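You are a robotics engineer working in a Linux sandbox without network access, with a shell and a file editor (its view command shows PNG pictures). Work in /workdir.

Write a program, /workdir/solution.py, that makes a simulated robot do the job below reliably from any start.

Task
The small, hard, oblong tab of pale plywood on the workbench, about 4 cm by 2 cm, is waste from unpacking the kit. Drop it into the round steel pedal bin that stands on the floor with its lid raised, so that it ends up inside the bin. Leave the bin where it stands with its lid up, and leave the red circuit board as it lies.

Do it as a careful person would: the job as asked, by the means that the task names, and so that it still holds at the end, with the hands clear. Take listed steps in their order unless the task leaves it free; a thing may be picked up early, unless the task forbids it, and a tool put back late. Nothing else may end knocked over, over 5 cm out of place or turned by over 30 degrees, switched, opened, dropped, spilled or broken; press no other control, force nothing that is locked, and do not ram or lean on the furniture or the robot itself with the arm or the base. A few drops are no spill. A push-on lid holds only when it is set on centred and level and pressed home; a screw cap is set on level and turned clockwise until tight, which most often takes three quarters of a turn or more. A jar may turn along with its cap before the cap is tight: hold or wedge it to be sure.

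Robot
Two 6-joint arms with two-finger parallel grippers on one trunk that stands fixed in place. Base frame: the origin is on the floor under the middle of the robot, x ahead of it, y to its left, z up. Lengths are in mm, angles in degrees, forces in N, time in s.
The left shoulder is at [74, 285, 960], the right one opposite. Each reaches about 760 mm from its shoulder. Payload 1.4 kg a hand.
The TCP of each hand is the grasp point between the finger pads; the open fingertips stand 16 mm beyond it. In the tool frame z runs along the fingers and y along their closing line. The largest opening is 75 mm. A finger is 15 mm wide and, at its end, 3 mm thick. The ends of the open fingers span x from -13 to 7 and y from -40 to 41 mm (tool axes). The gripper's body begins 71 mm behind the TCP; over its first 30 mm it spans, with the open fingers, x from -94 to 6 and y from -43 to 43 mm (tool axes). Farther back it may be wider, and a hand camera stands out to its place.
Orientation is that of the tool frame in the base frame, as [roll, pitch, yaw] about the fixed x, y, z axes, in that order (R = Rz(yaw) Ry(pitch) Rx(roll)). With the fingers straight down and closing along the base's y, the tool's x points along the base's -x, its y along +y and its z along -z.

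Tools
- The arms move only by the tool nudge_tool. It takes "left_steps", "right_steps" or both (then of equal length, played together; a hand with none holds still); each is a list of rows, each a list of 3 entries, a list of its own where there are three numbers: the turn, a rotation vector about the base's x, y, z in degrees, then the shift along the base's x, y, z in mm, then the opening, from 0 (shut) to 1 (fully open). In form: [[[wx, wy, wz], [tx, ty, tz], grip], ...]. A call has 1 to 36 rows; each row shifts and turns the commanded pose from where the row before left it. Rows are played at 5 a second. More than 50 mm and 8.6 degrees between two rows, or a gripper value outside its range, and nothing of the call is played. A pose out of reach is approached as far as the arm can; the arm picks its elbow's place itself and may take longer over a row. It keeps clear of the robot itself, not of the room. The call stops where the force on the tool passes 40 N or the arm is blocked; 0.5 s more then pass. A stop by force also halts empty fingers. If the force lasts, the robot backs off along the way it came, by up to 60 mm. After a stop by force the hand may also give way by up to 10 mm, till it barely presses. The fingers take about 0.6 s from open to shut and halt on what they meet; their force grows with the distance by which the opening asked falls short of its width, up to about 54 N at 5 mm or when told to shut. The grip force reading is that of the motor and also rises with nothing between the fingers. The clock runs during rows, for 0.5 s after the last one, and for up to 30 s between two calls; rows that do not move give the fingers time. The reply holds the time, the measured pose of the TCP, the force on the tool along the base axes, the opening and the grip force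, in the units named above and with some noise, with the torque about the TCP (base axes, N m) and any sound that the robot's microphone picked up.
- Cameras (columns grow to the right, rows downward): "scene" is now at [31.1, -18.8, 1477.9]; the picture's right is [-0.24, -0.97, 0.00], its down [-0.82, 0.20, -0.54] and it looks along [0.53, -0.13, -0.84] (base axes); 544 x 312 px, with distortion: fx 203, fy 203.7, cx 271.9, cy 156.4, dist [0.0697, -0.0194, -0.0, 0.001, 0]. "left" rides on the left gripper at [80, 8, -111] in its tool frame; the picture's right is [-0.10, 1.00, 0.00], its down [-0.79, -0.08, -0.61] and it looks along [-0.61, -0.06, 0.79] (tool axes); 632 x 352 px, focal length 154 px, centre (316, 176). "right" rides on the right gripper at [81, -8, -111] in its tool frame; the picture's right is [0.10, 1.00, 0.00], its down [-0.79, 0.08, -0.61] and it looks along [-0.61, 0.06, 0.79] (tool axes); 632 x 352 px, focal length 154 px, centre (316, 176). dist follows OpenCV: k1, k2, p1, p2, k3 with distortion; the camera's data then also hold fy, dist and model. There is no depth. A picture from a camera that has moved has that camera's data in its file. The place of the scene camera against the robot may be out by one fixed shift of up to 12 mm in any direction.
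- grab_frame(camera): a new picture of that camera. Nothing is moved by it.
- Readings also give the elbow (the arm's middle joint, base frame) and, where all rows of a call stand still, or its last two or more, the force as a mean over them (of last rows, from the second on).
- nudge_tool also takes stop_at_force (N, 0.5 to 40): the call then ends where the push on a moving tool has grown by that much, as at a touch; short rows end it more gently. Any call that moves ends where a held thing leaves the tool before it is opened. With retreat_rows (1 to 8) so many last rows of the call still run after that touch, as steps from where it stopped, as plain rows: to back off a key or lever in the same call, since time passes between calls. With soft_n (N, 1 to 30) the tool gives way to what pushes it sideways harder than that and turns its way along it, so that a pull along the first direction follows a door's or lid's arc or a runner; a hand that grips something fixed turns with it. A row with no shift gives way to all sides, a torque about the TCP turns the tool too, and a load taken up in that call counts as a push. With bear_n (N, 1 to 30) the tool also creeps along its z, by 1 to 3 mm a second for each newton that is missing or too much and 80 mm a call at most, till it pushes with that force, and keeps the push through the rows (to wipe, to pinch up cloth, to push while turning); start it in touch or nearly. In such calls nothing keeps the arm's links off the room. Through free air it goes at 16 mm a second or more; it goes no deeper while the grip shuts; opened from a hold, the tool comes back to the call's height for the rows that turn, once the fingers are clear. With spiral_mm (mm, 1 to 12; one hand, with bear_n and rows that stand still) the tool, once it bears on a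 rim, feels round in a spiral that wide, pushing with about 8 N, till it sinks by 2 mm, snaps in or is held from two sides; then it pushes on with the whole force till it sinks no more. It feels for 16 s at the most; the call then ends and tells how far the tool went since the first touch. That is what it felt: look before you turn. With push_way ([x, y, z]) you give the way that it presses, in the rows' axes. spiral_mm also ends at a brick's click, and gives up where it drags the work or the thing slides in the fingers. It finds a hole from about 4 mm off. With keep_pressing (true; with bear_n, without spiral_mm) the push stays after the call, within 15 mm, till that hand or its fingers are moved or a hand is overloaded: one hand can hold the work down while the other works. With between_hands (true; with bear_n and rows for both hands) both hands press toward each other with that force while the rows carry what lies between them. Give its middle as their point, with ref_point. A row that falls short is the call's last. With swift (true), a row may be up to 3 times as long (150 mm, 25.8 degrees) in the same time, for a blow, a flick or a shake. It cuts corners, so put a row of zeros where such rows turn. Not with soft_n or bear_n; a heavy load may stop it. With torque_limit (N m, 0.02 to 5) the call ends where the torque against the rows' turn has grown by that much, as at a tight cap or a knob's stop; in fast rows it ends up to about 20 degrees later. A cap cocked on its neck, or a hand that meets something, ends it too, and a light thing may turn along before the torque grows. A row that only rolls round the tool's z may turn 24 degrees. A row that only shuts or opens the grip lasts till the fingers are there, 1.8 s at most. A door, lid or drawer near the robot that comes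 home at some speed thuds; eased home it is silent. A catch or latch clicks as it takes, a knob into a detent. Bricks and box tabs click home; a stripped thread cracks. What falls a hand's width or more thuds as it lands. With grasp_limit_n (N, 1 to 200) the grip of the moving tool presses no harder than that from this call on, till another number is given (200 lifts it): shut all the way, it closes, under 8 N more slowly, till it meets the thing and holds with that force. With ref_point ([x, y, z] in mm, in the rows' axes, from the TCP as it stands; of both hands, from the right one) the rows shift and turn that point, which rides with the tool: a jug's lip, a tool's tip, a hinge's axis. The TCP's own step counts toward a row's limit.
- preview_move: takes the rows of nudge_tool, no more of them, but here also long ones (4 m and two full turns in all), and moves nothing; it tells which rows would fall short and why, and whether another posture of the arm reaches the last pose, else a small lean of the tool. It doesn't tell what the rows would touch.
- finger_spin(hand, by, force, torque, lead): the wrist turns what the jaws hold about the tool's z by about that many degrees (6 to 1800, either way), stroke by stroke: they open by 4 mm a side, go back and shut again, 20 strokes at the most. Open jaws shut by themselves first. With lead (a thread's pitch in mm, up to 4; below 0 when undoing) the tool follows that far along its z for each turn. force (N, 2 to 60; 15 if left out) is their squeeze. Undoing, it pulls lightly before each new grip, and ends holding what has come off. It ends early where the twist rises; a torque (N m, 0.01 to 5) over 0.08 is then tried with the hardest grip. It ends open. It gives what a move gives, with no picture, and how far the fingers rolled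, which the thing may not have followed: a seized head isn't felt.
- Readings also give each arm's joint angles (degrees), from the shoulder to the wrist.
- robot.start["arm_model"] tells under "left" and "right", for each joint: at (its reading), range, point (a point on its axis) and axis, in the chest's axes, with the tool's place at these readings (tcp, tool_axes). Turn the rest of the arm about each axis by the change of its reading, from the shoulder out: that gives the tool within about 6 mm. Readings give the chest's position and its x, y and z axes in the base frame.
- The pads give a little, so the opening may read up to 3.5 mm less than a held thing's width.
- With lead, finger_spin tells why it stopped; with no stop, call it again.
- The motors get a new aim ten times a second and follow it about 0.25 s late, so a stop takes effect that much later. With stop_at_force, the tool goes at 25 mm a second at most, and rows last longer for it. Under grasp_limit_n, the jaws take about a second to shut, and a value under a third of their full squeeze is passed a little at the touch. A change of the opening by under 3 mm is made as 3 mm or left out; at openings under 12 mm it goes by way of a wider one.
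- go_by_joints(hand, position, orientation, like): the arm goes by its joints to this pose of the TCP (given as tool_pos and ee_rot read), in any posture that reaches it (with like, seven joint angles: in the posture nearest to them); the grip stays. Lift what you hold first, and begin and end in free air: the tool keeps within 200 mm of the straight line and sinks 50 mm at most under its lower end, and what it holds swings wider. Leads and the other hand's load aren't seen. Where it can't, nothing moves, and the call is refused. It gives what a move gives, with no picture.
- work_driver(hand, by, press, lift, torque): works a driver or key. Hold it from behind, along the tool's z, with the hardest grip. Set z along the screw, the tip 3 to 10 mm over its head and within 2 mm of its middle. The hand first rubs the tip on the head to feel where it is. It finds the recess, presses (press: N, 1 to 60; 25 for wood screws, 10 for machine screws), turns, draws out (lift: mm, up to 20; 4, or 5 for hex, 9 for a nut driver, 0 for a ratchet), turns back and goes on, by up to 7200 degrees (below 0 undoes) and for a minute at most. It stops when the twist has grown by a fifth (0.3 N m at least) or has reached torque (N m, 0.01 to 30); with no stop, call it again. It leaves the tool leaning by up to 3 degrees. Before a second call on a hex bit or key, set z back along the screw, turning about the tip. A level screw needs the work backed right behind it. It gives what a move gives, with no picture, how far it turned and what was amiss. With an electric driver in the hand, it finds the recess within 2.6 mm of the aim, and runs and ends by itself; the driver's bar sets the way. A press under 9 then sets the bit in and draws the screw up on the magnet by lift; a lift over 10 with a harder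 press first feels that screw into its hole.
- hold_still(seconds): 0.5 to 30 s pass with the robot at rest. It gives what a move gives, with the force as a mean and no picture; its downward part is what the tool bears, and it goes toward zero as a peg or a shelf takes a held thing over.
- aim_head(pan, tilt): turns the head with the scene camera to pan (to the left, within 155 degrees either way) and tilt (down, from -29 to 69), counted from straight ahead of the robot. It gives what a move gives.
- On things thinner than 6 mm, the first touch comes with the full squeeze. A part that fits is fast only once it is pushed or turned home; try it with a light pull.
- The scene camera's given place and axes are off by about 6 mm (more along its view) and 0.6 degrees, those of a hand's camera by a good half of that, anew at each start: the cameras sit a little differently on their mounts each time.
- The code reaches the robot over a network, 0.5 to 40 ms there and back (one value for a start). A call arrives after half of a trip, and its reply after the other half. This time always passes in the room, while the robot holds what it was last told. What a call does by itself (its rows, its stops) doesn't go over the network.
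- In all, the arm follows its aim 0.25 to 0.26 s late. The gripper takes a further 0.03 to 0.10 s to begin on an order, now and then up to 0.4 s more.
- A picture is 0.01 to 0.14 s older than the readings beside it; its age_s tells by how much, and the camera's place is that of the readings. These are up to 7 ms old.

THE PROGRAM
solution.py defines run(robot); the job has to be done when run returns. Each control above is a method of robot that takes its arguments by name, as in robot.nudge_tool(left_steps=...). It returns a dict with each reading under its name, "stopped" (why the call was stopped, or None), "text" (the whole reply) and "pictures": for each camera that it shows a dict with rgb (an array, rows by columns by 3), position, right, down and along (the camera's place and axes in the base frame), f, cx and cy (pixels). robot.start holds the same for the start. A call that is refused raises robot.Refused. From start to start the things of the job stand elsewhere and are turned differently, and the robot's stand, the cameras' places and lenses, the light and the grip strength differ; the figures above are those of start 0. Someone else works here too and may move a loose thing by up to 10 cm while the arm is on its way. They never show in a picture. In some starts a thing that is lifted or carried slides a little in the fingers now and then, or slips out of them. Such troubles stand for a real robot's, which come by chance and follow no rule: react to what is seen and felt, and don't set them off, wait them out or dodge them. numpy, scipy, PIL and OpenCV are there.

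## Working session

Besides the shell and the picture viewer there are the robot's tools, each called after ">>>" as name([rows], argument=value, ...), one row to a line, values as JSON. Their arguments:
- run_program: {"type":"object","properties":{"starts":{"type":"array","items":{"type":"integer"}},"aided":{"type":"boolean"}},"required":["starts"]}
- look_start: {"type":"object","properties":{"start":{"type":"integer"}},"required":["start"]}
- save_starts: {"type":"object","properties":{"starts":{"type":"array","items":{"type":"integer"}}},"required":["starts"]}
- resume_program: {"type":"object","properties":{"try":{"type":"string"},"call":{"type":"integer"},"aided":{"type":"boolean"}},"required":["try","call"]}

Start 0 reads:
t: 0.0
left_tool_pos: [270.0, 27.6, 989.1]
left_ee_rot: [-179.2, -0.2, 179.8]
left_contact_force: [0.0, -0.3, -0.2]
left_torque: [-0.02, 0.07, 0.01]
left_grip_width: 74.9
left_grasp_force: 0.0
left_joint angles: [46.7, 22.2, 0.0, 75.9, 81.5, 89.4, 46.5]
left_elbow: [141.9, 212.9, 1204.0]
right_tool_pos: [276.6, -324.7, 995.3]
right_ee_rot: [179.6, 0.0, -179.6]
right_contact_force: [0.5, 0.7, -0.1]
right_torque: [0.01, -0.02, 0.0]
right_grip_width: 74.9
right_grasp_force: 0.1
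right_joint angles: [-5.6, -2.3, 0.0, 103.3, 78.9, 89.6, -6.0]
right_elbow: [70.1, -301.1, 1224.0]
chest position: [0.0, -0.1, 959.9]
chest axes: [[1.0, 0.0, 0.0], [0.0, 1.0, 0.0], [0.0, 0.0, 1.0]]
head pan, tilt: [-13.7, 57.2]
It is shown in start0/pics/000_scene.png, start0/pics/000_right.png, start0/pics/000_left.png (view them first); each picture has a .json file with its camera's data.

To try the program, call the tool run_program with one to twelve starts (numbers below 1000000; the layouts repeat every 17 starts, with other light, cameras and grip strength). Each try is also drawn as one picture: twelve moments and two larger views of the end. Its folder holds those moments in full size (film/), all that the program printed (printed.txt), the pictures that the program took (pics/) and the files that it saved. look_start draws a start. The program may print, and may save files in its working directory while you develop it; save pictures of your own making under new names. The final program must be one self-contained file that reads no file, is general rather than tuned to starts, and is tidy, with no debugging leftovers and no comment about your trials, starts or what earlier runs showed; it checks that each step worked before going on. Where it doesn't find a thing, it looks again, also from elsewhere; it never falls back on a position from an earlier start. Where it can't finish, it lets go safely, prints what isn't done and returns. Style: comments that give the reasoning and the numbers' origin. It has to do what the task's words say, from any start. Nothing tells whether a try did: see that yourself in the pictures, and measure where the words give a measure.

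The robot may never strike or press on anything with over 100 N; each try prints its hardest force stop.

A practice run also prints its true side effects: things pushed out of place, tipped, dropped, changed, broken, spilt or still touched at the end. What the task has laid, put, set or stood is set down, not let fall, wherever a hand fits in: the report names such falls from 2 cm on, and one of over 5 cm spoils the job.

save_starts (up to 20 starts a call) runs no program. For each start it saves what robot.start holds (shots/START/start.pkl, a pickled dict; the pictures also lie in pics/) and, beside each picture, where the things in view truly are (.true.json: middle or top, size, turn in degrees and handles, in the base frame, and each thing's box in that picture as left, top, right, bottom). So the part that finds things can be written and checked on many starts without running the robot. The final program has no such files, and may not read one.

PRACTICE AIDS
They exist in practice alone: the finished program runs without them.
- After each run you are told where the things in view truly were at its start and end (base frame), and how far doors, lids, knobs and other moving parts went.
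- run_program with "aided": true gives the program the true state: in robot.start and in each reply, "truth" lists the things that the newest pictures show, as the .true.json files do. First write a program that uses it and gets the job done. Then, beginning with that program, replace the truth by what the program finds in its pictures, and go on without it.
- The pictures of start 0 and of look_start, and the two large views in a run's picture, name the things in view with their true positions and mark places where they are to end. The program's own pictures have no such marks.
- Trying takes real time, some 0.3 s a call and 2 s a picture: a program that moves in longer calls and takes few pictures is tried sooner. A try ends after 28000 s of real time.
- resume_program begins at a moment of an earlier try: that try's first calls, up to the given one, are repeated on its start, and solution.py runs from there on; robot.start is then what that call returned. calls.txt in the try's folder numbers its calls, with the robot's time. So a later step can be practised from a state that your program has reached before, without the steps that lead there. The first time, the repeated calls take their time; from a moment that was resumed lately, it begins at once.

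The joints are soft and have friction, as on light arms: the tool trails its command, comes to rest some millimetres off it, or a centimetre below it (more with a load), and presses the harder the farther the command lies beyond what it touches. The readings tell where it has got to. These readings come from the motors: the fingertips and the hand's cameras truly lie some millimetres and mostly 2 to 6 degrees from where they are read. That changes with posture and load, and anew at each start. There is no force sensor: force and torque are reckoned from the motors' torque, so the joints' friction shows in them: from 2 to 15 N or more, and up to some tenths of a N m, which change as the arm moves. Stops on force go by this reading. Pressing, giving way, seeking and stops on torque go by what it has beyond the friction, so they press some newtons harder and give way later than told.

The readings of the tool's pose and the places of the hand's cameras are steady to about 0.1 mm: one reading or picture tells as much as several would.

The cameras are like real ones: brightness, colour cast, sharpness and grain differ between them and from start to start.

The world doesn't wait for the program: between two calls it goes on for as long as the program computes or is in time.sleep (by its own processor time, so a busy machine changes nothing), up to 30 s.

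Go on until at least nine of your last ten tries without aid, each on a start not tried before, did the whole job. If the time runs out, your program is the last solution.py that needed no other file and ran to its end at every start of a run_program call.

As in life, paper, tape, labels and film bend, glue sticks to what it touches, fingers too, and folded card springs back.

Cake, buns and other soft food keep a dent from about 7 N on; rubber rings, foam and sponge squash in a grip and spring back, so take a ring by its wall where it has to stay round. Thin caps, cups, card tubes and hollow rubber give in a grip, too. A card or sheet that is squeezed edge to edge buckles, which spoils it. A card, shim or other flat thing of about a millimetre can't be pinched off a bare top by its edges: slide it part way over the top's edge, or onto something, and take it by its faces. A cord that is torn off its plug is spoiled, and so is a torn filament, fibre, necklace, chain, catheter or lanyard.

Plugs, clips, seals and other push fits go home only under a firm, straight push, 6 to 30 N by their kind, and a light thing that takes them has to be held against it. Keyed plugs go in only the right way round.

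```bash
cd /workdir && ls -laR . | head -50 && cat start0/pics/*.json; nproc; python3 -c "import cv2, scipy, numpy; print(cv2.__version__, scipy.__version__, numpy.__version__)"; pip list 2>/dev/null
```

```text
.:
total 16
drwxr-xr-x  4 agent agent 4096 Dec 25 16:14 .
drwxr-xr-x 22 root  root  4096 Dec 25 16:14 ..
drwxr-xr-x  2 agent agent 4096 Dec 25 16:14 pics
drwxr-xr-x  3 agent agent 4096 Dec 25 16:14 start0

./pics:
total 8
drwxr-xr-x 2 agent agent 4096 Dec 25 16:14 .
drwxr-xr-x 4 agent agent 4096 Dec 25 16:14 ..

./start0:
total 12
drwxr-xr-x 3 agent agent 4096 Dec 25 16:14 .
drwxr-xr-x 4 agent agent 4096 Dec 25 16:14 ..
drwxr-xr-x 2 agent agent 4096 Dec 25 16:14 pics

./start0/pics:
total 792
drwxr-xr-x 2 agent agent   4096 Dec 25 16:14 .
drwxr-xr-x 3 agent agent   4096 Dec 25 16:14 ..
-rw-r--r-- 1 agent agent    196 Jan  1  1970 000_left.json
-rw-r--r-- 1 agent agent 285005 Jan  1  1970 000_left.png
-rw-r--r-- 1 agent agent    195 Jan  1  1970 000_right.json
-rw-r--r-- 1 agent agent 257860 Jan  1  1970 000_right.png
-rw-r--r-- 1 agent agent    271 Jan  1  1970 000_scene.json
-rw-r--r-- 1 agent agent 242453 Jan  1  1970 000_scene.png
{"position": [189.6, 37.0, 1098.8], "right": [0.1007, 0.9948, -0.0156], "down": [0.7883, -0.0702, 0.6112], "along": [0.607, -0.0737, -0.7913], "f": 153.5, "cx": 316.0, "cy": 176.0, "age_s": 0.098}{"position": [196.2, -333.6, 1105.7], "right": [-0.106, 0.9943, 0.0049], "down": [0.7857, 0.0807, 0.6133], "along": [0.6094, 0.0688, -0.7899], "f": 153.5, "cx": 316.0, "cy": 176.0, "age_s": 0.09}{"position": [31.1, -18.8, 1477.9], "right": [-0.2371, -0.9715, 0.0], "down": [-0.8167, 0.1993, -0.5415], "along": [0.5261, -0.1284, -0.8407], "f": 203.0, "cx": 271.9, "cy": 156.4, "fy": 203.7, "dist": [0.0697, -0.0194, -0.0, 0.001, 0], "model": "radial",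 "age_s": 0.083}2
4.12.0 1.16.1 2.3.5
```

View /workdir/start0/pics/000_scene.png

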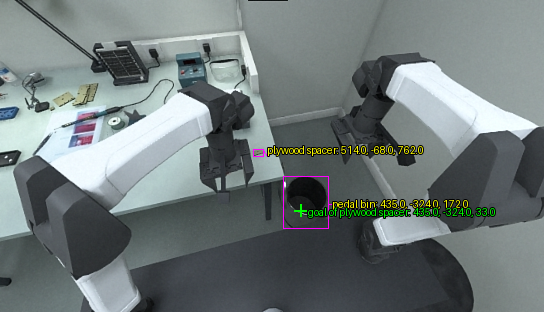

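View /workdir/start0/pics/000_right.png

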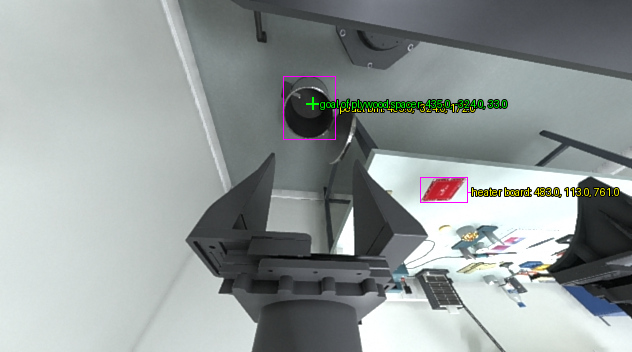

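View /workdir/start0/pics/000_left.png

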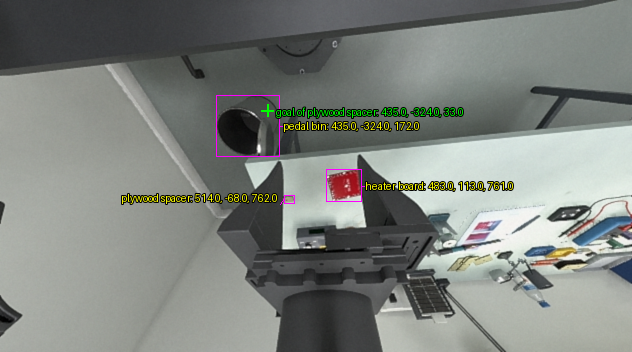

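>>> save_starts(starts=[0,1,2,3,4,5,6,7,8,9,10,11,12,13,14,15,16])

```text
shots/0: start.pkl, pics/000_scene.true.json, pics/000_right.true.json, pics/000_left.true.json
shots/1: start.pkl, pics/000_scene.true.json, pics/000_right.true.json, pics/000_left.true.json
shots/2: start.pkl, pics/000_scene.true.json, pics/000_right.true.json, pics/000_left.true.json
shots/3: start.pkl, pics/000_scene.true.json, pics/000_right.true.json, pics/000_left.true.json
shots/4: start.pkl, pics/000_scene.true.json, pics/000_right.true.json, pics/000_left.true.json
shots/5: start.pkl, pics/000_scene.true.json, pics/000_right.true.json, pics/000_left.true.json
shots/6: start.pkl, pics/000_scene.true.json, pics/000_right.true.json, pics/000_left.true.json
shots/7: start.pkl, pics/000_scene.true.json, pics/000_right.true.json, pics/000_left.true.json
shots/8: start.pkl, pics/000_scene.true.json, pics/000_right.true.json, pics/000_left.true.json
shots/9: start.pkl, pics/000_scene.true.json, pics/000_right.true.json, pics/000_left.true.json
shots/10: start.pkl, pics/000_scene.true.json, pics/000_right.true.json, pics/000_left.true.json
shots/11: start.pkl, pics/000_scene.true.json, pics/000_right.true.json, pics/000_left.true.json
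shots/12: start.pkl, pics/000_scene.true.json, pics/000_right.true.json, pics/000_left.true.json
shots/13: start.pkl, pics/000_scene.true.json, pics/000_right.true.json, pics/000_left.true.json
shots/14: start.pkl, pics/000_scene.true.json, pics/000_right.true.json, pics/000_left.true.json
shots/15: start.pkl, pics/000_scene.true.json, pics/000_right.true.json, pics/000_left.true.json
shots/16: start.pkl, pics/000_scene.true.json, pics/000_right.true.json, pics/000_left.true.json
```

```bash
cd /workdir && ls -R shots/0; cat shots/0/pics/*.true.json; python3 -c "
import pickle,pprint
d=pickle.load(open('shots/0/start.pkl','rb'))
for k,v in d.items():
    if k=='pictures':
        for c,p in v.items(): print(c,{a:(b if a!='rgb' else b.shape) for a,b in p.items()})
    else: print(k,':',v)
"
```

```text
shots/0:
pics
start.pkl

shots/0/pics:
000_left.json
000_left.png
000_left.true.json
000_right.json
000_right.png
000_right.true.json
000_scene.json
000_scene.png
000_scene.true.json
{"time_s": 0.0, "things": [{"name": "plywood spacer", "centre": [514.0, -68.0, 762.0], "size": [42.0, 22.0, 5.0], "yaw": -85.0, "tilt": 0, "foot_top_z": [760.0, 765.0], "box": [284, 195, 294, 203]}, {"name": "pedal bin", "centre": [435.0, -324.0, 172.0], "size": [250.0, 250.0, 345.0], "yaw": -13.0, "tilt": 0, "foot_top_z": [0.0, 345.0], "box": [216, 95, 279, 156]}, {"name": "heater board", "centre": [483.0, 113.0, 761.0], "size": [100.0, 100.0, 2.0], "yaw": -171.0, "tilt": 0, "foot_top_z": [760.0, 762.0], "box": [326, 169, 361, 201]}]}{"time_s": 0.0, "things": [{"name": "plywood spacer", "centre": [514.0, -68.0, 762.0], "size": [42.0, 22.0, 5.0], "yaw": -85.0, "tilt": 0, "foot_top_z": [760.0, 765.0]}, {"name": "pedal bin", "centre": [435.0, -324.0, 172.0], "size": [250.0, 250.0, 345.0], "yaw":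 -13.0, "tilt": 0, "foot_top_z": [0.0, 345.0], "box": [283, 76, 335, 139]}, {"name": "heater board", "centre": [483.0, 113.0, 761.0], "size": [100.0, 100.0, 2.0], "yaw": -171.0, "tilt": 0, "foot_top_z": [760.0, 762.0], "box": [420, 177, 467, 202]}]}{"time_s": 0.0, "things": [{"name": "plywood spacer", "centre": [514.0, -68.0, 762.0], "size": [42.0, 22.0, 5.0], "yaw": -85.0, "tilt": 0, "foot_top_z": [760.0, 765.0], "box": [253, 149, 263, 156]}, {"name": "pedal bin", "centre": [435.0, -324.0, 172.0], "size": [250.0, 250.0, 345.0], "yaw": -13.0, "tilt": 0, "foot_top_z": [0.0, 345.0], "box": [283, 176, 328, 228]}, {"name": "heater board", "centre": [483.0, 113.0, 761.0], "size": [100.0, 100.0, 2.0], "yaw": -171.0, "tilt": 0, "foot_top_z": [760.0, 762.0]}]}stopped : None
text : t: 0.0
left_tool_pos: [270.0, 27.6, 989.1]
left_ee_rot: [-179.2, -0.2, 179.8]
left_contact_force: [0.0, -0.3, -0.2]
left_torque: [-0.02, 0.07, 0.01]
left_grip_width: 74.9
left_grasp_force: 0.0
left_joint angles: [46.7, 22.2, 0.0, 75.9, 81.5, 89.4, 46.5]
left_elbow: [141.9, 212.9, 1204.0]
right_tool_pos: [276.6, -324.7, 995.3]
right_ee_rot: [179.6, 0.0, -179.6]
right_contact_force: [0.5, 0.7, -0.1]
right_torque: [0.01, -0.02, 0.0]
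right_grip_width: 74.9
right_grasp_force: 0.1
right_joint angles: [-5.6, -2.3, 0.0, 103.3, 78.9, 89.6, -6.0]
right_elbow: [70.1, -301.1, 1224.0]
chest position: [0.0, -0.1, 959.9]
chest axes: [[1.0, 0.0, 0.0], [0.0, 1.0, 0.0], [0.0, 0.0, 1.0]]
head pan, tilt: [-13.7, 57.2]
t : 0.0
left_tool_pos : [270.0, 27.6, 989.1]
left_ee_rot : [-179.2, -0.2, 179.8]
left_contact_force : [0.0, -0.3, -0.2]
left_torque : [-0.02, 0.07, 0.01]
left_grip_width : 74.9
left_grasp_force : 0.0
left_joint angles : [46.7, 22.2, 0.0, 75.9, 81.5, 89.4, 46.5]
left_elbow : [141.9, 212.9, 1204.0]
right_tool_pos : [276.6, -324.7, 995.3]
right_ee_rot : [179.6, 0.0, -179.6]
right_contact_force : [0.5, 0.7, -0.1]
right_torque : [0.01, -0.02, 0.0]
right_grip_width : 74.9
right_grasp_force : 0.1
right_joint angles : [-5.6, -2.3, 0.0, 103.3, 78.9, 89.6, -6.0]
right_elbow : [70.1, -301.1, 1224.0]
chest position : [0.0, -0.1, 959.9]
chest axes : [[1.0, 0.0, 0.0], [0.0, 1.0, 0.0], [0.0, 0.0, 1.0]]
head pan, tilt : [-13.7, 57.2]
scene {'position': array([  31.1,  -18.8, 1477.9]), 'right': array([-0.2371, -0.9715,  0.    ]), 'down': array([-0.8167,  0.1993, -0.5415]), 'along': array([ 0.5261, -0.1284, -0.8407]), 'f': 203.0, 'cx': 271.9, 'cy': 156.4, 'fy': 203.7, 'dist': array([ 0.0697, -0.0194, -0.    ,  0.001 ,  0.    ]), 'model': 'radial', 'age_s': 0.083, 'rgb': (312, 544, 3)}
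right {'position': array([ 196.2, -333.6, 1105.7]), 'right': array([-0.106 ,  0.9943,  0.0049]), 'down': array([0.7857, 0.0807, 0.6133]), 'along': array([ 0.6094,  0.0688, -0.7899]), 'f': 153.5, 'cx': 316.0, 'cy': 176.0, 'age_s': 0.09, 'rgb': (352, 632, 3)}
left {'position': array([ 189.6,   37. , 1098.8]), 'right': array([ 0.1007,  0.9948, -0.0156]), 'down': array([ 0.7883, -0.0702,  0.6112]), 'along': array([ 0.607 , -0.0737, -0.7913]), 'f': 153.5, 'cx': 316.0, 'cy': 176.0, 'age_s': 0.098, 'rgb': (352, 632, 3)}
arm_model : {'left': {'at': [46.71, 22.22, 0.0, 75.88, 81.46, 89.36, 46.5], 'range': [[-148.0, 173.0], [-88.0, 118.0], [0.0, 0.0], [2.0, 175.0], [-88.0, 88.0], [2.0, 178.0], [-118.0, 118.0]], 'point': [[60.0, 300.0, -40.9], [73.7, 285.4, 0.0], [73.7, 285.4, 0.0], [142.2, 212.7, 244.4], [314.3, 30.0, 269.3], [341.8, 0.9, 195.6], [314.6, 29.2, 160.0]], 'axis': [[0.0, 0.0, -1.0], [0.7279, 0.6857, 0.0], [0.0, 0.0, 0.0], [0.7279, 0.6857, 0.0], [0.7279, 0.6857, 0.0], [0.6857, -0.7278, 0.0077], [0.0029, 0.0132, 0.9999]], 'slides': [False, False, False, False, False, False, False], 'tcp': [270.2, 27.6, 29.1], 'tool_axes': [[-1.0, 0.0037, 0.0028], [0.0037, 0.9999, -0.0133], [-0.0029, -0.0132, -0.9999]]}, 'right': {'at': [-5.57, -2.26, 0.0, 103.32, 78.93, 89.6, -6.01], 'range': [[-148.0, 173.0], [-88.0, 118.0], [0.0, 0.0], [2.0, 175.0], [-88.0, 88.0], [2.0, 178.0], [-118.0, 118.0]], 'point': [[60.0, -300.0, -40.9], [79.9, -301.9, 0.0], [79.9, -301.9, 0.0], [69.6, -300.9, 263.8], [320.3, -325.4, 275.7], [359.6, -329.2, 201.7], [320.4, -325.1, 166.4]], 'axis': [[0.0, 0.0, 1.0], [0.0971, 0.9953, 0.0], [0.0, 0.0, 0.0], [0.0971, 0.9953, 0.0], [0.0971, 0.9953, 0.0], [-0.9953, 0.0971, -0.0001], [0.0007, 0.007, -1.0]], 'slides': [False, False, False, False, False, False, False],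 'tcp': [276.5, -324.6, 35.3], 'tool_axes': [[-1.0, -0.0077, -0.0008], [-0.0077, 0.9999, 0.007], [0.0007, 0.007, -1.0]]}}
```

```bash
cd /workdir && cat > tab.py <<'E'
import pickle,json,sys,glob
import numpy as np
for s in sorted(int(x.split('/')[1]) for x in glob.glob('shots/*')):
    d=pickle.load(open(f'shots/{s}/start.pkl','rb'))
    T={}
    vis={}
    for c in ['scene','left','right']:
        for t in json.load(open(f'shots/{s}/pics/000_{c}.true.json'))['things']:
            T[t['name']]=t
            if 'box' in t: vis.setdefault(t['name'],[]).append(c[0])
    print(s,'L',d['left_tool_pos'],'R',d['right_tool_pos'],'chest',d['chest position'],'head',d['head pan, tilt'], d['pictures']['scene']['rgb'].shape, d['pictures']['scene']['f'], d['pictures']['left']['rgb'].shape,d['pictures']['left']['f'])
    for n,t in T.items(): print('    ',n,t['centre'],t['size'],t['yaw'],t['foot_top_z'],vis.get(n))
E
python3 tab.py
python3 -c "
import cv2,numpy as np
ims=[cv2.imread(f'shots/{s}/pics/000_scene.png') for s in range(17)]
ims=[cv2.resize(i,(544,312)) for i in ims]
for k in range(17): cv2.putText(ims[k],str(k),(5,25),0,0.9,(0,255,255),2)
ims.append(ims[0]*0)
cv2.imwrite('pics/m1.png',np.vstack([np.hstack(ims[i:i+3]) for i in range(0,9,3)]))
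cv2.imwrite('pics/m2.png',np.vstack([np.hstack(ims[i:i+3]) for i in range(9,18,3)]))
"
```

```text
0 L [270.0, 27.6, 989.1] R [276.6, -324.7, 995.3] chest [0.0, -0.1, 959.9] head [-13.7, 57.2] (312, 544, 3) 203.0 (352, 632, 3) 153.5
     plywood spacer [514.0, -68.0, 762.0] [42.0, 22.0, 5.0] -85.0 [760.0, 765.0] ['s', 'l']
     pedal bin [435.0, -324.0, 172.0] [250.0, 250.0, 345.0] -13.0 [0.0, 345.0] ['s', 'l', 'r']
     heater board [483.0, 113.0, 761.0] [100.0, 100.0, 2.0] -171.0 [760.0, 762.0] ['l', 'r']
1 L [309.3, 372.0, 961.0] R [366.5, -371.6, 921.7] chest [-0.1, 0.1, 960.0] head [1.9, 56.1] (312, 544, 3) 235.0 (352, 632, 3) 153.5
     plywood spacer [571.0, -53.0, 762.0] [42.0, 22.0, 5.0] 82.0 [760.0, 765.0] ['s', 'l', 'r']
     pedal bin [475.0, -389.0, 172.0] [250.0, 250.0, 345.0] -140.0 [0.0, 345.0] ['s', 'l', 'r']
     heater board [511.0, 86.0, 761.0] [100.0, 100.0, 2.0] -43.0 [760.0, 762.0] ['s', 'l', 'r']
2 L [364.6, 466.0, 920.9] R [345.5, -272.3, 921.5] chest [0.1, -0.1, 959.9] head [-4.4, 68.8] (312, 544, 3) 192.3 (352, 632, 3) 153.5
     plywood spacer [440.0, 39.0, 762.0] [42.0, 22.0, 5.0] -11.0 [760.0, 765.0] ['s', 'l', 'r']
     pedal bin [470.0, -221.0, 172.0] [250.0, 250.0, 345.0] -138.0 [0.0, 345.0] ['s', 'l', 'r']
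     heater board [562.0, 209.0, 761.0] [100.0, 100.0, 2.0] 126.0 [760.0, 762.0] ['s', 'l', 'r']
     brass wool tip cleaner [685.0, 405.0, 781.0] [64.0, 64.0, 42.0] -90.0 [760.0, 802.0] ['s', 'l', 'r']
     solder wick reel [683.0, 294.0, 764.0] [76.0, 44.0, 9.0] -80.0 [760.0, 769.0] ['s', 'l', 'r']
     iron rest [740.0, 485.0, 793.0] [70.0, 190.0, 67.0] -90.0 [760.0, 827.0] ['s', 'l', 'r']
3 L [399.8, 385.3, 916.2] R [304.7, -322.9, 1017.3] chest [-0.0, -0.1, 960.0] head [-5.9, 65.0] (312, 544, 3) 219.8 (352, 632, 3) 153.5
     plywood spacer [508.0, -98.0, 762.0] [42.0, 22.0, 5.0] 152.0 [760.0, 765.0] ['s', 'l', 'r']
     pedal bin [459.0, -371.0, 172.0] [250.0, 250.0, 345.0] 97.0 [0.0, 345.0] ['s', 'l', 'r']
     heater board [584.0, 79.0, 761.0] [100.0, 100.0, 2.0] 173.0 [760.0, 762.0] ['s', 'l', 'r']
     brass wool tip cleaner [735.0, 355.0, 781.0] [64.0, 64.0, 42.0] -90.0 [760.0, 802.0] ['s', 'l', 'r']
     solder wick reel [733.0, 244.0, 764.0] [76.0, 44.0, 9.0] -80.0 [760.0, 769.0] ['s', 'l', 'r']
     iron rest [790.0, 435.0, 793.0] [70.0, 190.0, 67.0] -90.0 [760.0, 827.0] ['s', 'l', 'r']
4 L [401.0, 393.8, 915.5] R [282.4, -356.7, 1013.8] chest [0.1, -0.2, 960.1] head [-15.2, 66.0] (312, 544, 3) 253.1 (352, 632, 3) 153.5
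     plywood spacer [525.0, -55.0, 762.0] [42.0, 22.0, 5.0] -117.0 [760.0, 765.0] ['s', 'l', 'r']
     pedal bin [355.0, -350.0, 172.0] [250.0, 250.0, 345.0] -7.0 [0.0, 345.0] ['s', 'l', 'r']
     heater board [473.0, 107.0, 761.0] [100.0, 100.0, 2.0] 31.0 [760.0, 762.0] ['s', 'l', 'r']
     brass wool tip cleaner [685.0, 405.0, 781.0] [64.0, 64.0, 42.0] -90.0 [760.0, 802.0] ['s', 'l', 'r']
     solder wick reel [683.0, 294.0, 764.0] [76.0, 44.0, 9.0] -80.0 [760.0, 769.0] ['s', 'l', 'r']
     iron rest [740.0, 485.0, 793.0] [70.0, 190.0, 67.0] -90.0 [760.0, 827.0] ['s', 'l', 'r']
     flux jar lid [700.0, 180.0, 792.0] [52.0, 52.0, 11.0] -90.0 [786.0, 797.0] ['s', 'r']
     flux jar [700.0, 180.0, 777.0] [52.0, 52.0, 34.0] -90.0 [760.0, 794.0] ['s', 'r']Traceback (most recent call last):
  File "/workdir/tab.py", line 12, in <module>
    for n,t in T.items(): print('    ',n,t['centre'],t['size'],t['yaw'],t['foot_top_z'],vis.get(n))
                                                     ~^^^^^^^^
KeyError: 'size'
```

View /workdir/pics/m1.png

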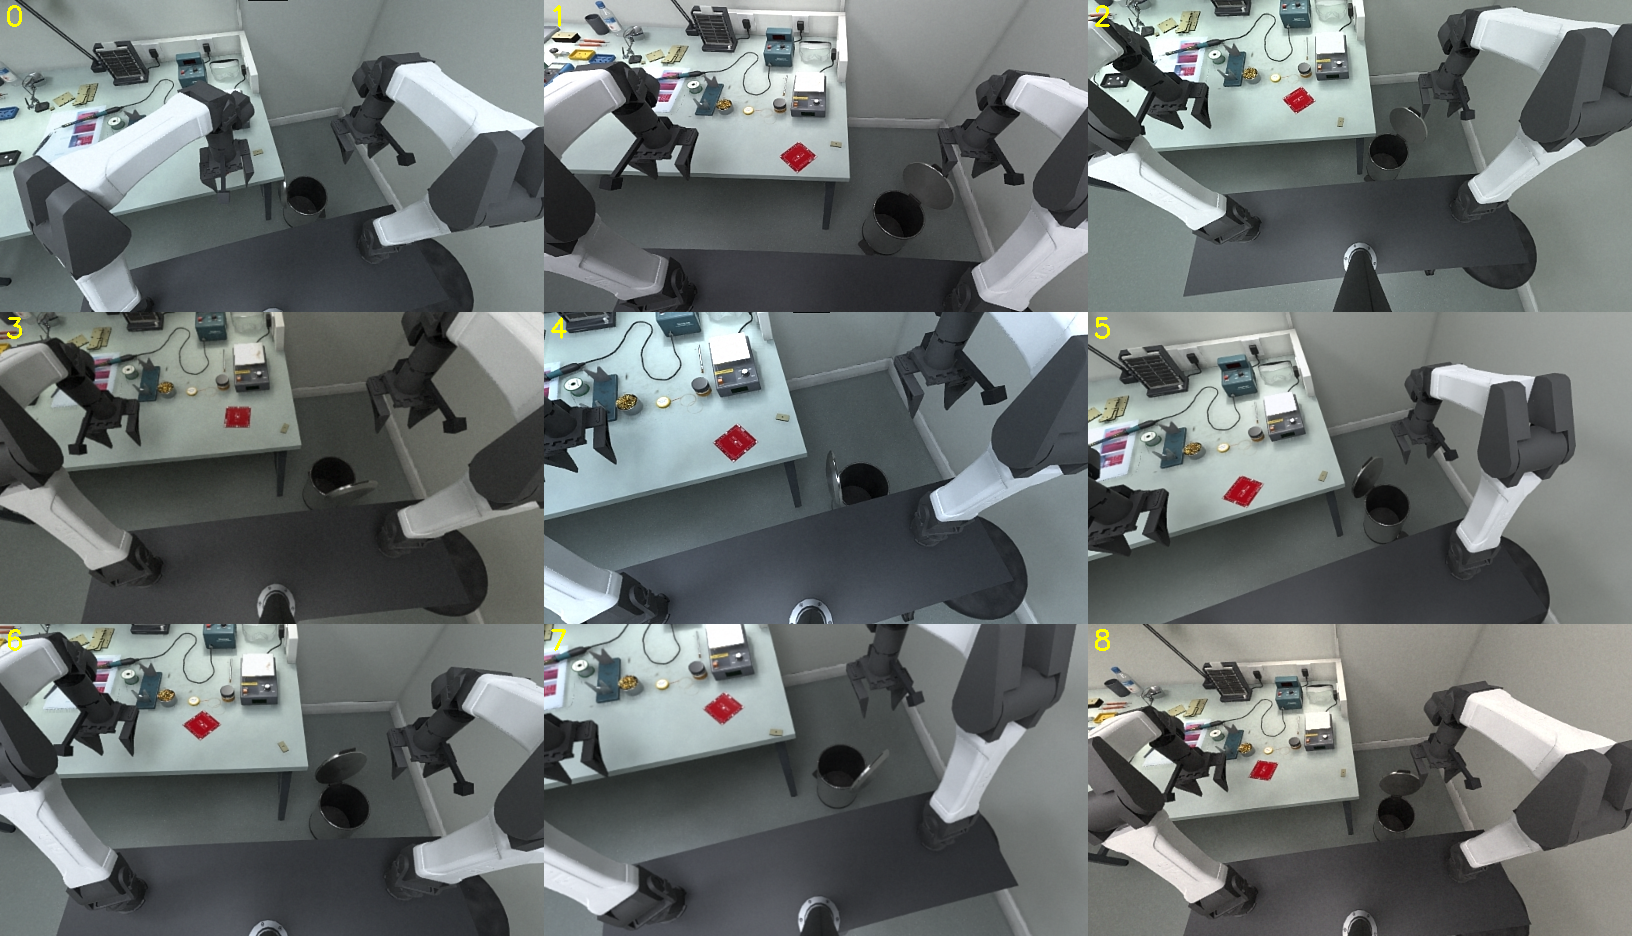

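View /workdir/pics/m2.png

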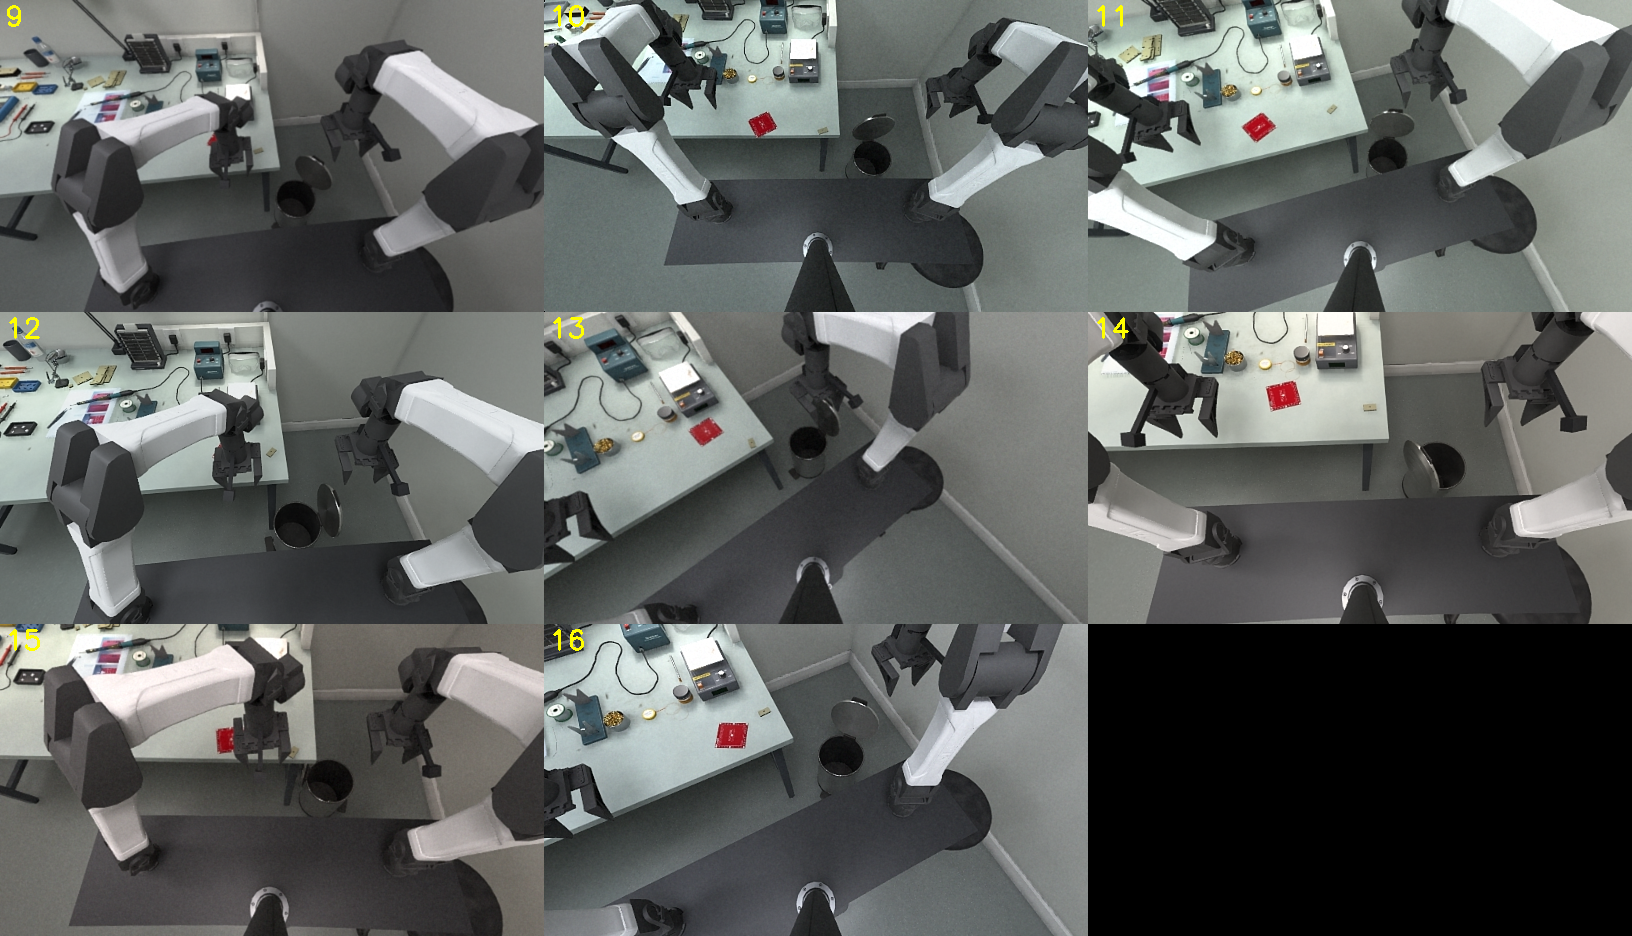

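```bash
cd /workdir && cat > tab.py <<'E'
import pickle,json,sys,glob
import numpy as np
for s in sorted(int(x.split('/')[1]) for x in glob.glob('shots/*')):
    d=pickle.load(open(f'shots/{s}/start.pkl','rb'))
    T={}
    vis={}
    for c in ['scene','left','right']:
        for t in json.load(open(f'shots/{s}/pics/000_{c}.true.json'))['things']:
            T[t['name']]=t
            if 'box' in t: vis.setdefault(t['name'],[]).append(c[0])
    print(s,'L',d['left_tool_pos'],d['left_ee_rot'],'R',d['right_tool_pos'],d['right_ee_rot'],'cz',d['chest position'][2], d['pictures']['scene']['f'], d['pictures']['left']['f'])
    print('    ',[(n[:7],T[n]['centre'],T[n]['yaw']) for n in ['plywood spacer','pedal bin','heater board'] if n in T], T['plywood spacer']['size'],T['pedal bin']['size'])
    if s==4: print(T)
E
python3 tab.py

```

```text
0 L [270.0, 27.6, 989.1] [-179.2, -0.2, 179.8] R [276.6, -324.7, 995.3] [179.6, 0.0, -179.6] cz 959.9 203.0 153.5
     [('plywood', [514.0, -68.0, 762.0], -85.0), ('pedal b', [435.0, -324.0, 172.0], -13.0), ('heater ', [483.0, 113.0, 761.0], -171.0)] [42.0, 22.0, 5.0] [250.0, 250.0, 345.0]
1 L [309.3, 372.0, 961.0] [179.6, -0.5, -179.8] R [366.5, -371.6, 921.7] [179.7, 0.3, -179.5] cz 960.0 235.0 153.5
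     [('plywood', [571.0, -53.0, 762.0], 82.0), ('pedal b', [475.0, -389.0, 172.0], -140.0), ('heater ', [511.0, 86.0, 761.0], -43.0)] [42.0, 22.0, 5.0] [250.0, 250.0, 345.0]
2 L [364.6, 466.0, 920.9] [179.1, 0.3, -179.9] R [345.5, -272.3, 921.5] [-179.8, 0.2, -180.0] cz 959.9 192.3 153.5
     [('plywood', [440.0, 39.0, 762.0], -11.0), ('pedal b', [470.0, -221.0, 172.0], -138.0), ('heater ', [562.0, 209.0, 761.0], 126.0)] [42.0, 22.0, 5.0] [250.0, 250.0, 345.0]
3 L [399.8, 385.3, 916.2] [179.5, -0.5, -179.9] R [304.7, -322.9, 1017.3] [179.7, 0.0, -179.5] cz 960.0 219.8 153.5
     [('plywood', [508.0, -98.0, 762.0], 152.0), ('pedal b', [459.0, -371.0, 172.0], 97.0), ('heater ', [584.0, 79.0, 761.0], 173.0)] [42.0, 22.0, 5.0] [250.0, 250.0, 345.0]
4 L [401.0, 393.8, 915.5] [179.4, -0.1, -179.8] R [282.4, -356.7, 1013.8] [179.9, 0.6, -179.5] cz 960.1 253.1 153.5
     [('plywood', [525.0, -55.0, 762.0], -117.0), ('pedal b', [355.0, -350.0, 172.0], -7.0), ('heater ', [473.0, 107.0, 761.0], 31.0)] [42.0, 22.0, 5.0] [250.0, 250.0, 345.0]
{'plywood spacer': {'name': 'plywood spacer', 'centre': [525.0, -55.0, 762.0], 'size': [42.0, 22.0, 5.0], 'yaw': -117.0, 'tilt': 0, 'foot_top_z': [760.0, 765.0], 'box': [397, 195, 411, 205]}, 'pedal bin': {'name': 'pedal bin', 'centre': [355.0, -350.0, 172.0], 'size': [250.0, 250.0, 345.0], 'yaw': -7.0, 'tilt': 0, 'foot_top_z': [0.0, 345.0], 'box': [290, 75, 344, 134]}, 'heater board': {'name': 'heater board', 'centre': [473.0, 107.0, 761.0], 'size': [100.0, 100.0, 2.0], 'yaw': 31.0, 'tilt': 0, 'foot_top_z': [760.0, 762.0], 'box': [443, 173, 482, 207]}, 'brass wool tip cleaner': {'name': 'brass wool tip cleaner', 'centre': [685.0, 405.0, 781.0], 'size': [64.0, 64.0, 42.0], 'yaw': -90.0, 'tilt': 0, 'foot_top_z': [760.0, 802.0], 'box': [491, 234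, 519, 251]}, 'solder wick reel': {'name': 'solder wick reel', 'centre': [683.0, 294.0, 764.0], 'size': [76.0, 44.0, 9.0], 'yaw': -80.0, 'tilt': 0, 'foot_top_z': [760.0, 769.0], 'box': [464, 233, 486, 241]}, 'iron rest': {'name': 'iron rest', 'centre': [740.0, 485.0, 793.0], 'size': [70.0, 190.0, 67.0], 'yaw': -90.0, 'tilt': 0, 'foot_top_z': [760.0, 827.0], 'box': [485, 233, 550, 273]}, 'flux jar lid': {'name': 'flux jar lid', 'centre': [700.0, 180.0, 792.0], 'size': [52.0, 52.0, 11.0], 'yaw': -90.0, 'tilt': 0, 'foot_top_z': [786.0, 797.0], 'box': [441, 239, 458, 250]}, 'flux jar': {'name': 'flux jar', 'centre': [700.0, 180.0, 777.0], 'size': [52.0, 52.0, 34.0], 'yaw': -90.0, 'tilt': 0, 'foot_top_z': [760.0, 794.0], 'box': [441, 233, 454, 241]}, 'hot plate switch': {'name': 'hot plate switch', 'centre': [676.0, 110.0, 812.0], 'handles': [[676.0, 110.0, 813.0]], 'moves': 'slides', 'axis': [1.0, 0.0, 0.0], 'now': 0.0, 'shut_open': [0.0, 12.0]}}
5 L [306.0, 382.4, 952.2] [179.6, -0.7, 180.0] R [356.0, -319.4, 921.0] [179.6, 0.0, -179.5] cz 960.1 223.8 153.5
     [('plywood', [483.0, -31.0, 762.0], 145.0), ('pedal b', [467.0, -325.0, 172.0], -58.0), ('heater ', [511.0, 247.0, 761.0], -39.0)] [42.0, 22.0, 5.0] [250.0, 250.0, 345.0]
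6 L [402.2, 389.4, 920.8] [179.2, 0.6, -179.8] R [304.2, -369.7, 920.9] [179.8, -0.7, -179.6] cz 960.1 242.0 153.5
     [('plywood', [511.0, -70.0, 762.0], -155.0), ('pedal b', [443.0, -385.0, 172.0], -78.0), ('heater ', [619.0, 222.0, 761.0], 44.0)] [42.0, 22.0, 5.0] [250.0, 250.0, 345.0]
7 L [376.9, 456.7, 918.5] [179.5, -0.1, -179.9] R [371.8, -255.9, 952.9] [179.6, 0.3, -180.0] cz 960.0 249.7 153.5
     [('plywood', [497.0, 10.0, 762.0], 71.0), ('pedal b', [515.0, -256.0, 172.0], 122.0), ('heater ', [636.0, 167.0, 761.0], 35.0)] [42.0, 22.0, 5.0] [250.0, 250.0, 345.0]
8 L [380.2, 437.5, 921.9] [179.1, 0.3, -179.8] R [288.3, -269.2, 987.2] [179.7, 0.2, 179.9] cz 960.2 184.3 153.5
     [('plywood', [507.0, 8.0, 762.0], -8.0), ('pedal b', [438.0, -293.0, 172.0], -104.0), ('heater ', [567.0, 368.0, 761.0], 163.0)] [42.0, 22.0, 5.0] [250.0, 250.0, 345.0]
9 L [325.9, 66.5, 922.9] [-179.4, -0.1, 179.8] R [296.5, -259.8, 1023.8] [179.6, 0.2, 179.9] cz 959.9 192.3 153.5
     [('plywood', [522.0, -15.0, 762.0], 107.0), ('pedal b', [442.0, -216.0, 172.0], -139.0), ('heater ', [606.0, 152.0, 761.0], -114.0)] [42.0, 22.0, 5.0] [250.0, 250.0, 345.0]
10 L [400.0, 390.9, 936.8] [179.4, -0.3, -179.9] R [364.8, -415.5, 920.9] [179.6, 0.1, -179.6] cz 960.1 180.2 153.5
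     [('plywood', [399.0, -27.0, 762.0], 110.0), ('pedal b', [428.0, -360.0, 172.0], -83.0), ('heater ', [434.0, 239.0, 761.0], -151.0)] [42.0, 22.0, 5.0] [250.0, 250.0, 345.0]
11 L [389.3, 423.3, 917.3] [179.4, -0.1, 180.0] R [294.3, -261.9, 1010.4] [179.6, 0.0, 179.9] cz 960.1 195.3 153.5
     [('plywood', [508.0, -30.0, 762.0], -54.0), ('pedal b', [386.0, -285.0, 172.0], -113.0), ('heater ', [504.0, 268.0, 761.0], -61.0)] [42.0, 22.0, 5.0] [250.0, 250.0, 345.0]
12 L [328.1, 57.3, 923.2] [-179.4, 0.1, 179.7] R [297.9, -257.6, 965.6] [179.7, 0.0, 180.0] cz 960.0 221.0 153.5
     [('plywood', [556.0, -45.0, 762.0], -41.0), ('pedal b', [397.0, -164.0, 172.0], -174.0), ('heater ', [578.0, 123.0, 761.0], -113.0)] [42.0, 22.0, 5.0] [250.0, 250.0, 345.0]
13 L [311.1, 365.0, 952.5] [179.6, -0.6, 180.0] R [274.3, -283.7, 975.0] [179.7, 0.2, 179.9] cz 959.9 199.8 153.5
     [('plywood', [459.0, -71.0, 762.0], 167.0), ('pedal b', [530.0, -380.0, 172.0], -175.0), ('heater ', [611.0, 47.0, 761.0], 6.0)] [42.0, 22.0, 5.0] [250.0, 250.0, 345.0]
14 L [311.2, 365.3, 946.5] [179.4, -0.6, -179.9] R [294.1, -320.9, 983.0] [179.6, 0.2, -179.5] cz 960.0 248.1 153.5
     [('plywood', [495.0, -45.0, 762.0], -87.0), ('pedal b', [451.0, -387.0, 172.0], 25.0), ('heater ', [553.0, 241.0, 761.0], -165.0)] [42.0, 22.0, 5.0] [250.0, 250.0, 345.0]
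15 L [271.6, 17.4, 950.5] [-179.4, -0.1, 179.7] R [299.0, -299.3, 921.2] [179.7, 0.2, -179.5] cz 959.9 231.4 153.5
     [('plywood', [407.0, -72.0, 762.0], 148.0), ('pedal b', [475.0, -296.0, 172.0], -17.0), ('heater ', [455.0, 144.0, 761.0], 9.0)] [42.0, 22.0, 5.0] [250.0, 250.0, 345.0]
16 L [314.1, 359.5, 944.1] [179.4, -0.4, -179.9] R [322.3, -441.3, 957.5] [179.9, 0.1, 179.7] cz 959.9 232.3 153.5
     [('plywood', [571.0, -101.0, 762.0], 95.0), ('pedal b', [469.0, -407.0, 172.0], -141.0), ('heater ', [531.0, 35.0, 761.0], 153.0)] [42.0, 22.0, 5.0] [250.0, 250.0, 345.0]
```

>>> look_start(start=1)

```text
t: 0.0
left_tool_pos: [309.3, 372.0, 961.0]
left_ee_rot: [179.6, -0.5, -179.8]
left_contact_force: [0.0, 0.3, -0.3]
left_torque: [0.03, -0.02, -0.01]
left_grip_width: 75.1
left_grasp_force: 0.0
left_joint angles: [-13.5, 7.0, 0.0, 101.5, 71.9, 90.5, -13.3]
left_elbow: [110.9, 312.2, 1221.9]
right_tool_pos: [366.5, -371.6, 921.7]
right_ee_rot: [179.7, 0.3, -179.5]
right_contact_force: [0.3, 0.3, 0.4]
right_torque: [0.02, -0.01, -0.01]
right_grip_width: 75.1
right_grasp_force: 0.0
right_joint angles: [-11.6, 19.6, 0.0, 94.7, 65.4, 89.6, -12.1]
right_elbow: [166.1, -322.0, 1209.0]
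chest position: [-0.1, 0.1, 960.0]
chest axes: [[1.0, -0.0002, 0.0], [0.0002, 1.0, 0.0], [0.0, 0.0, 1.0]]
head pan, tilt: [1.9, 56.1]
pictures: runs/002_start1/pics/000_scene.png, runs/002_start1/pics/000_right.png, runs/002_start1/pics/000_left.png
```

```bash
cd /workdir && python3 -c "
import cv2,numpy as np
for c in ['scene','right','left']:
    im=cv2.imread(f'shots/1/pics/000_{c}.png')
    cv2.imwrite(f'pics/big_{c}.png',cv2.resize(im,None,fx=2.5,fy=2.5,interpolation=cv2.INTER_CUBIC))
"; ls runs runs/*
```

```text
runs:
002_start1

runs/002_start1:
pics
```

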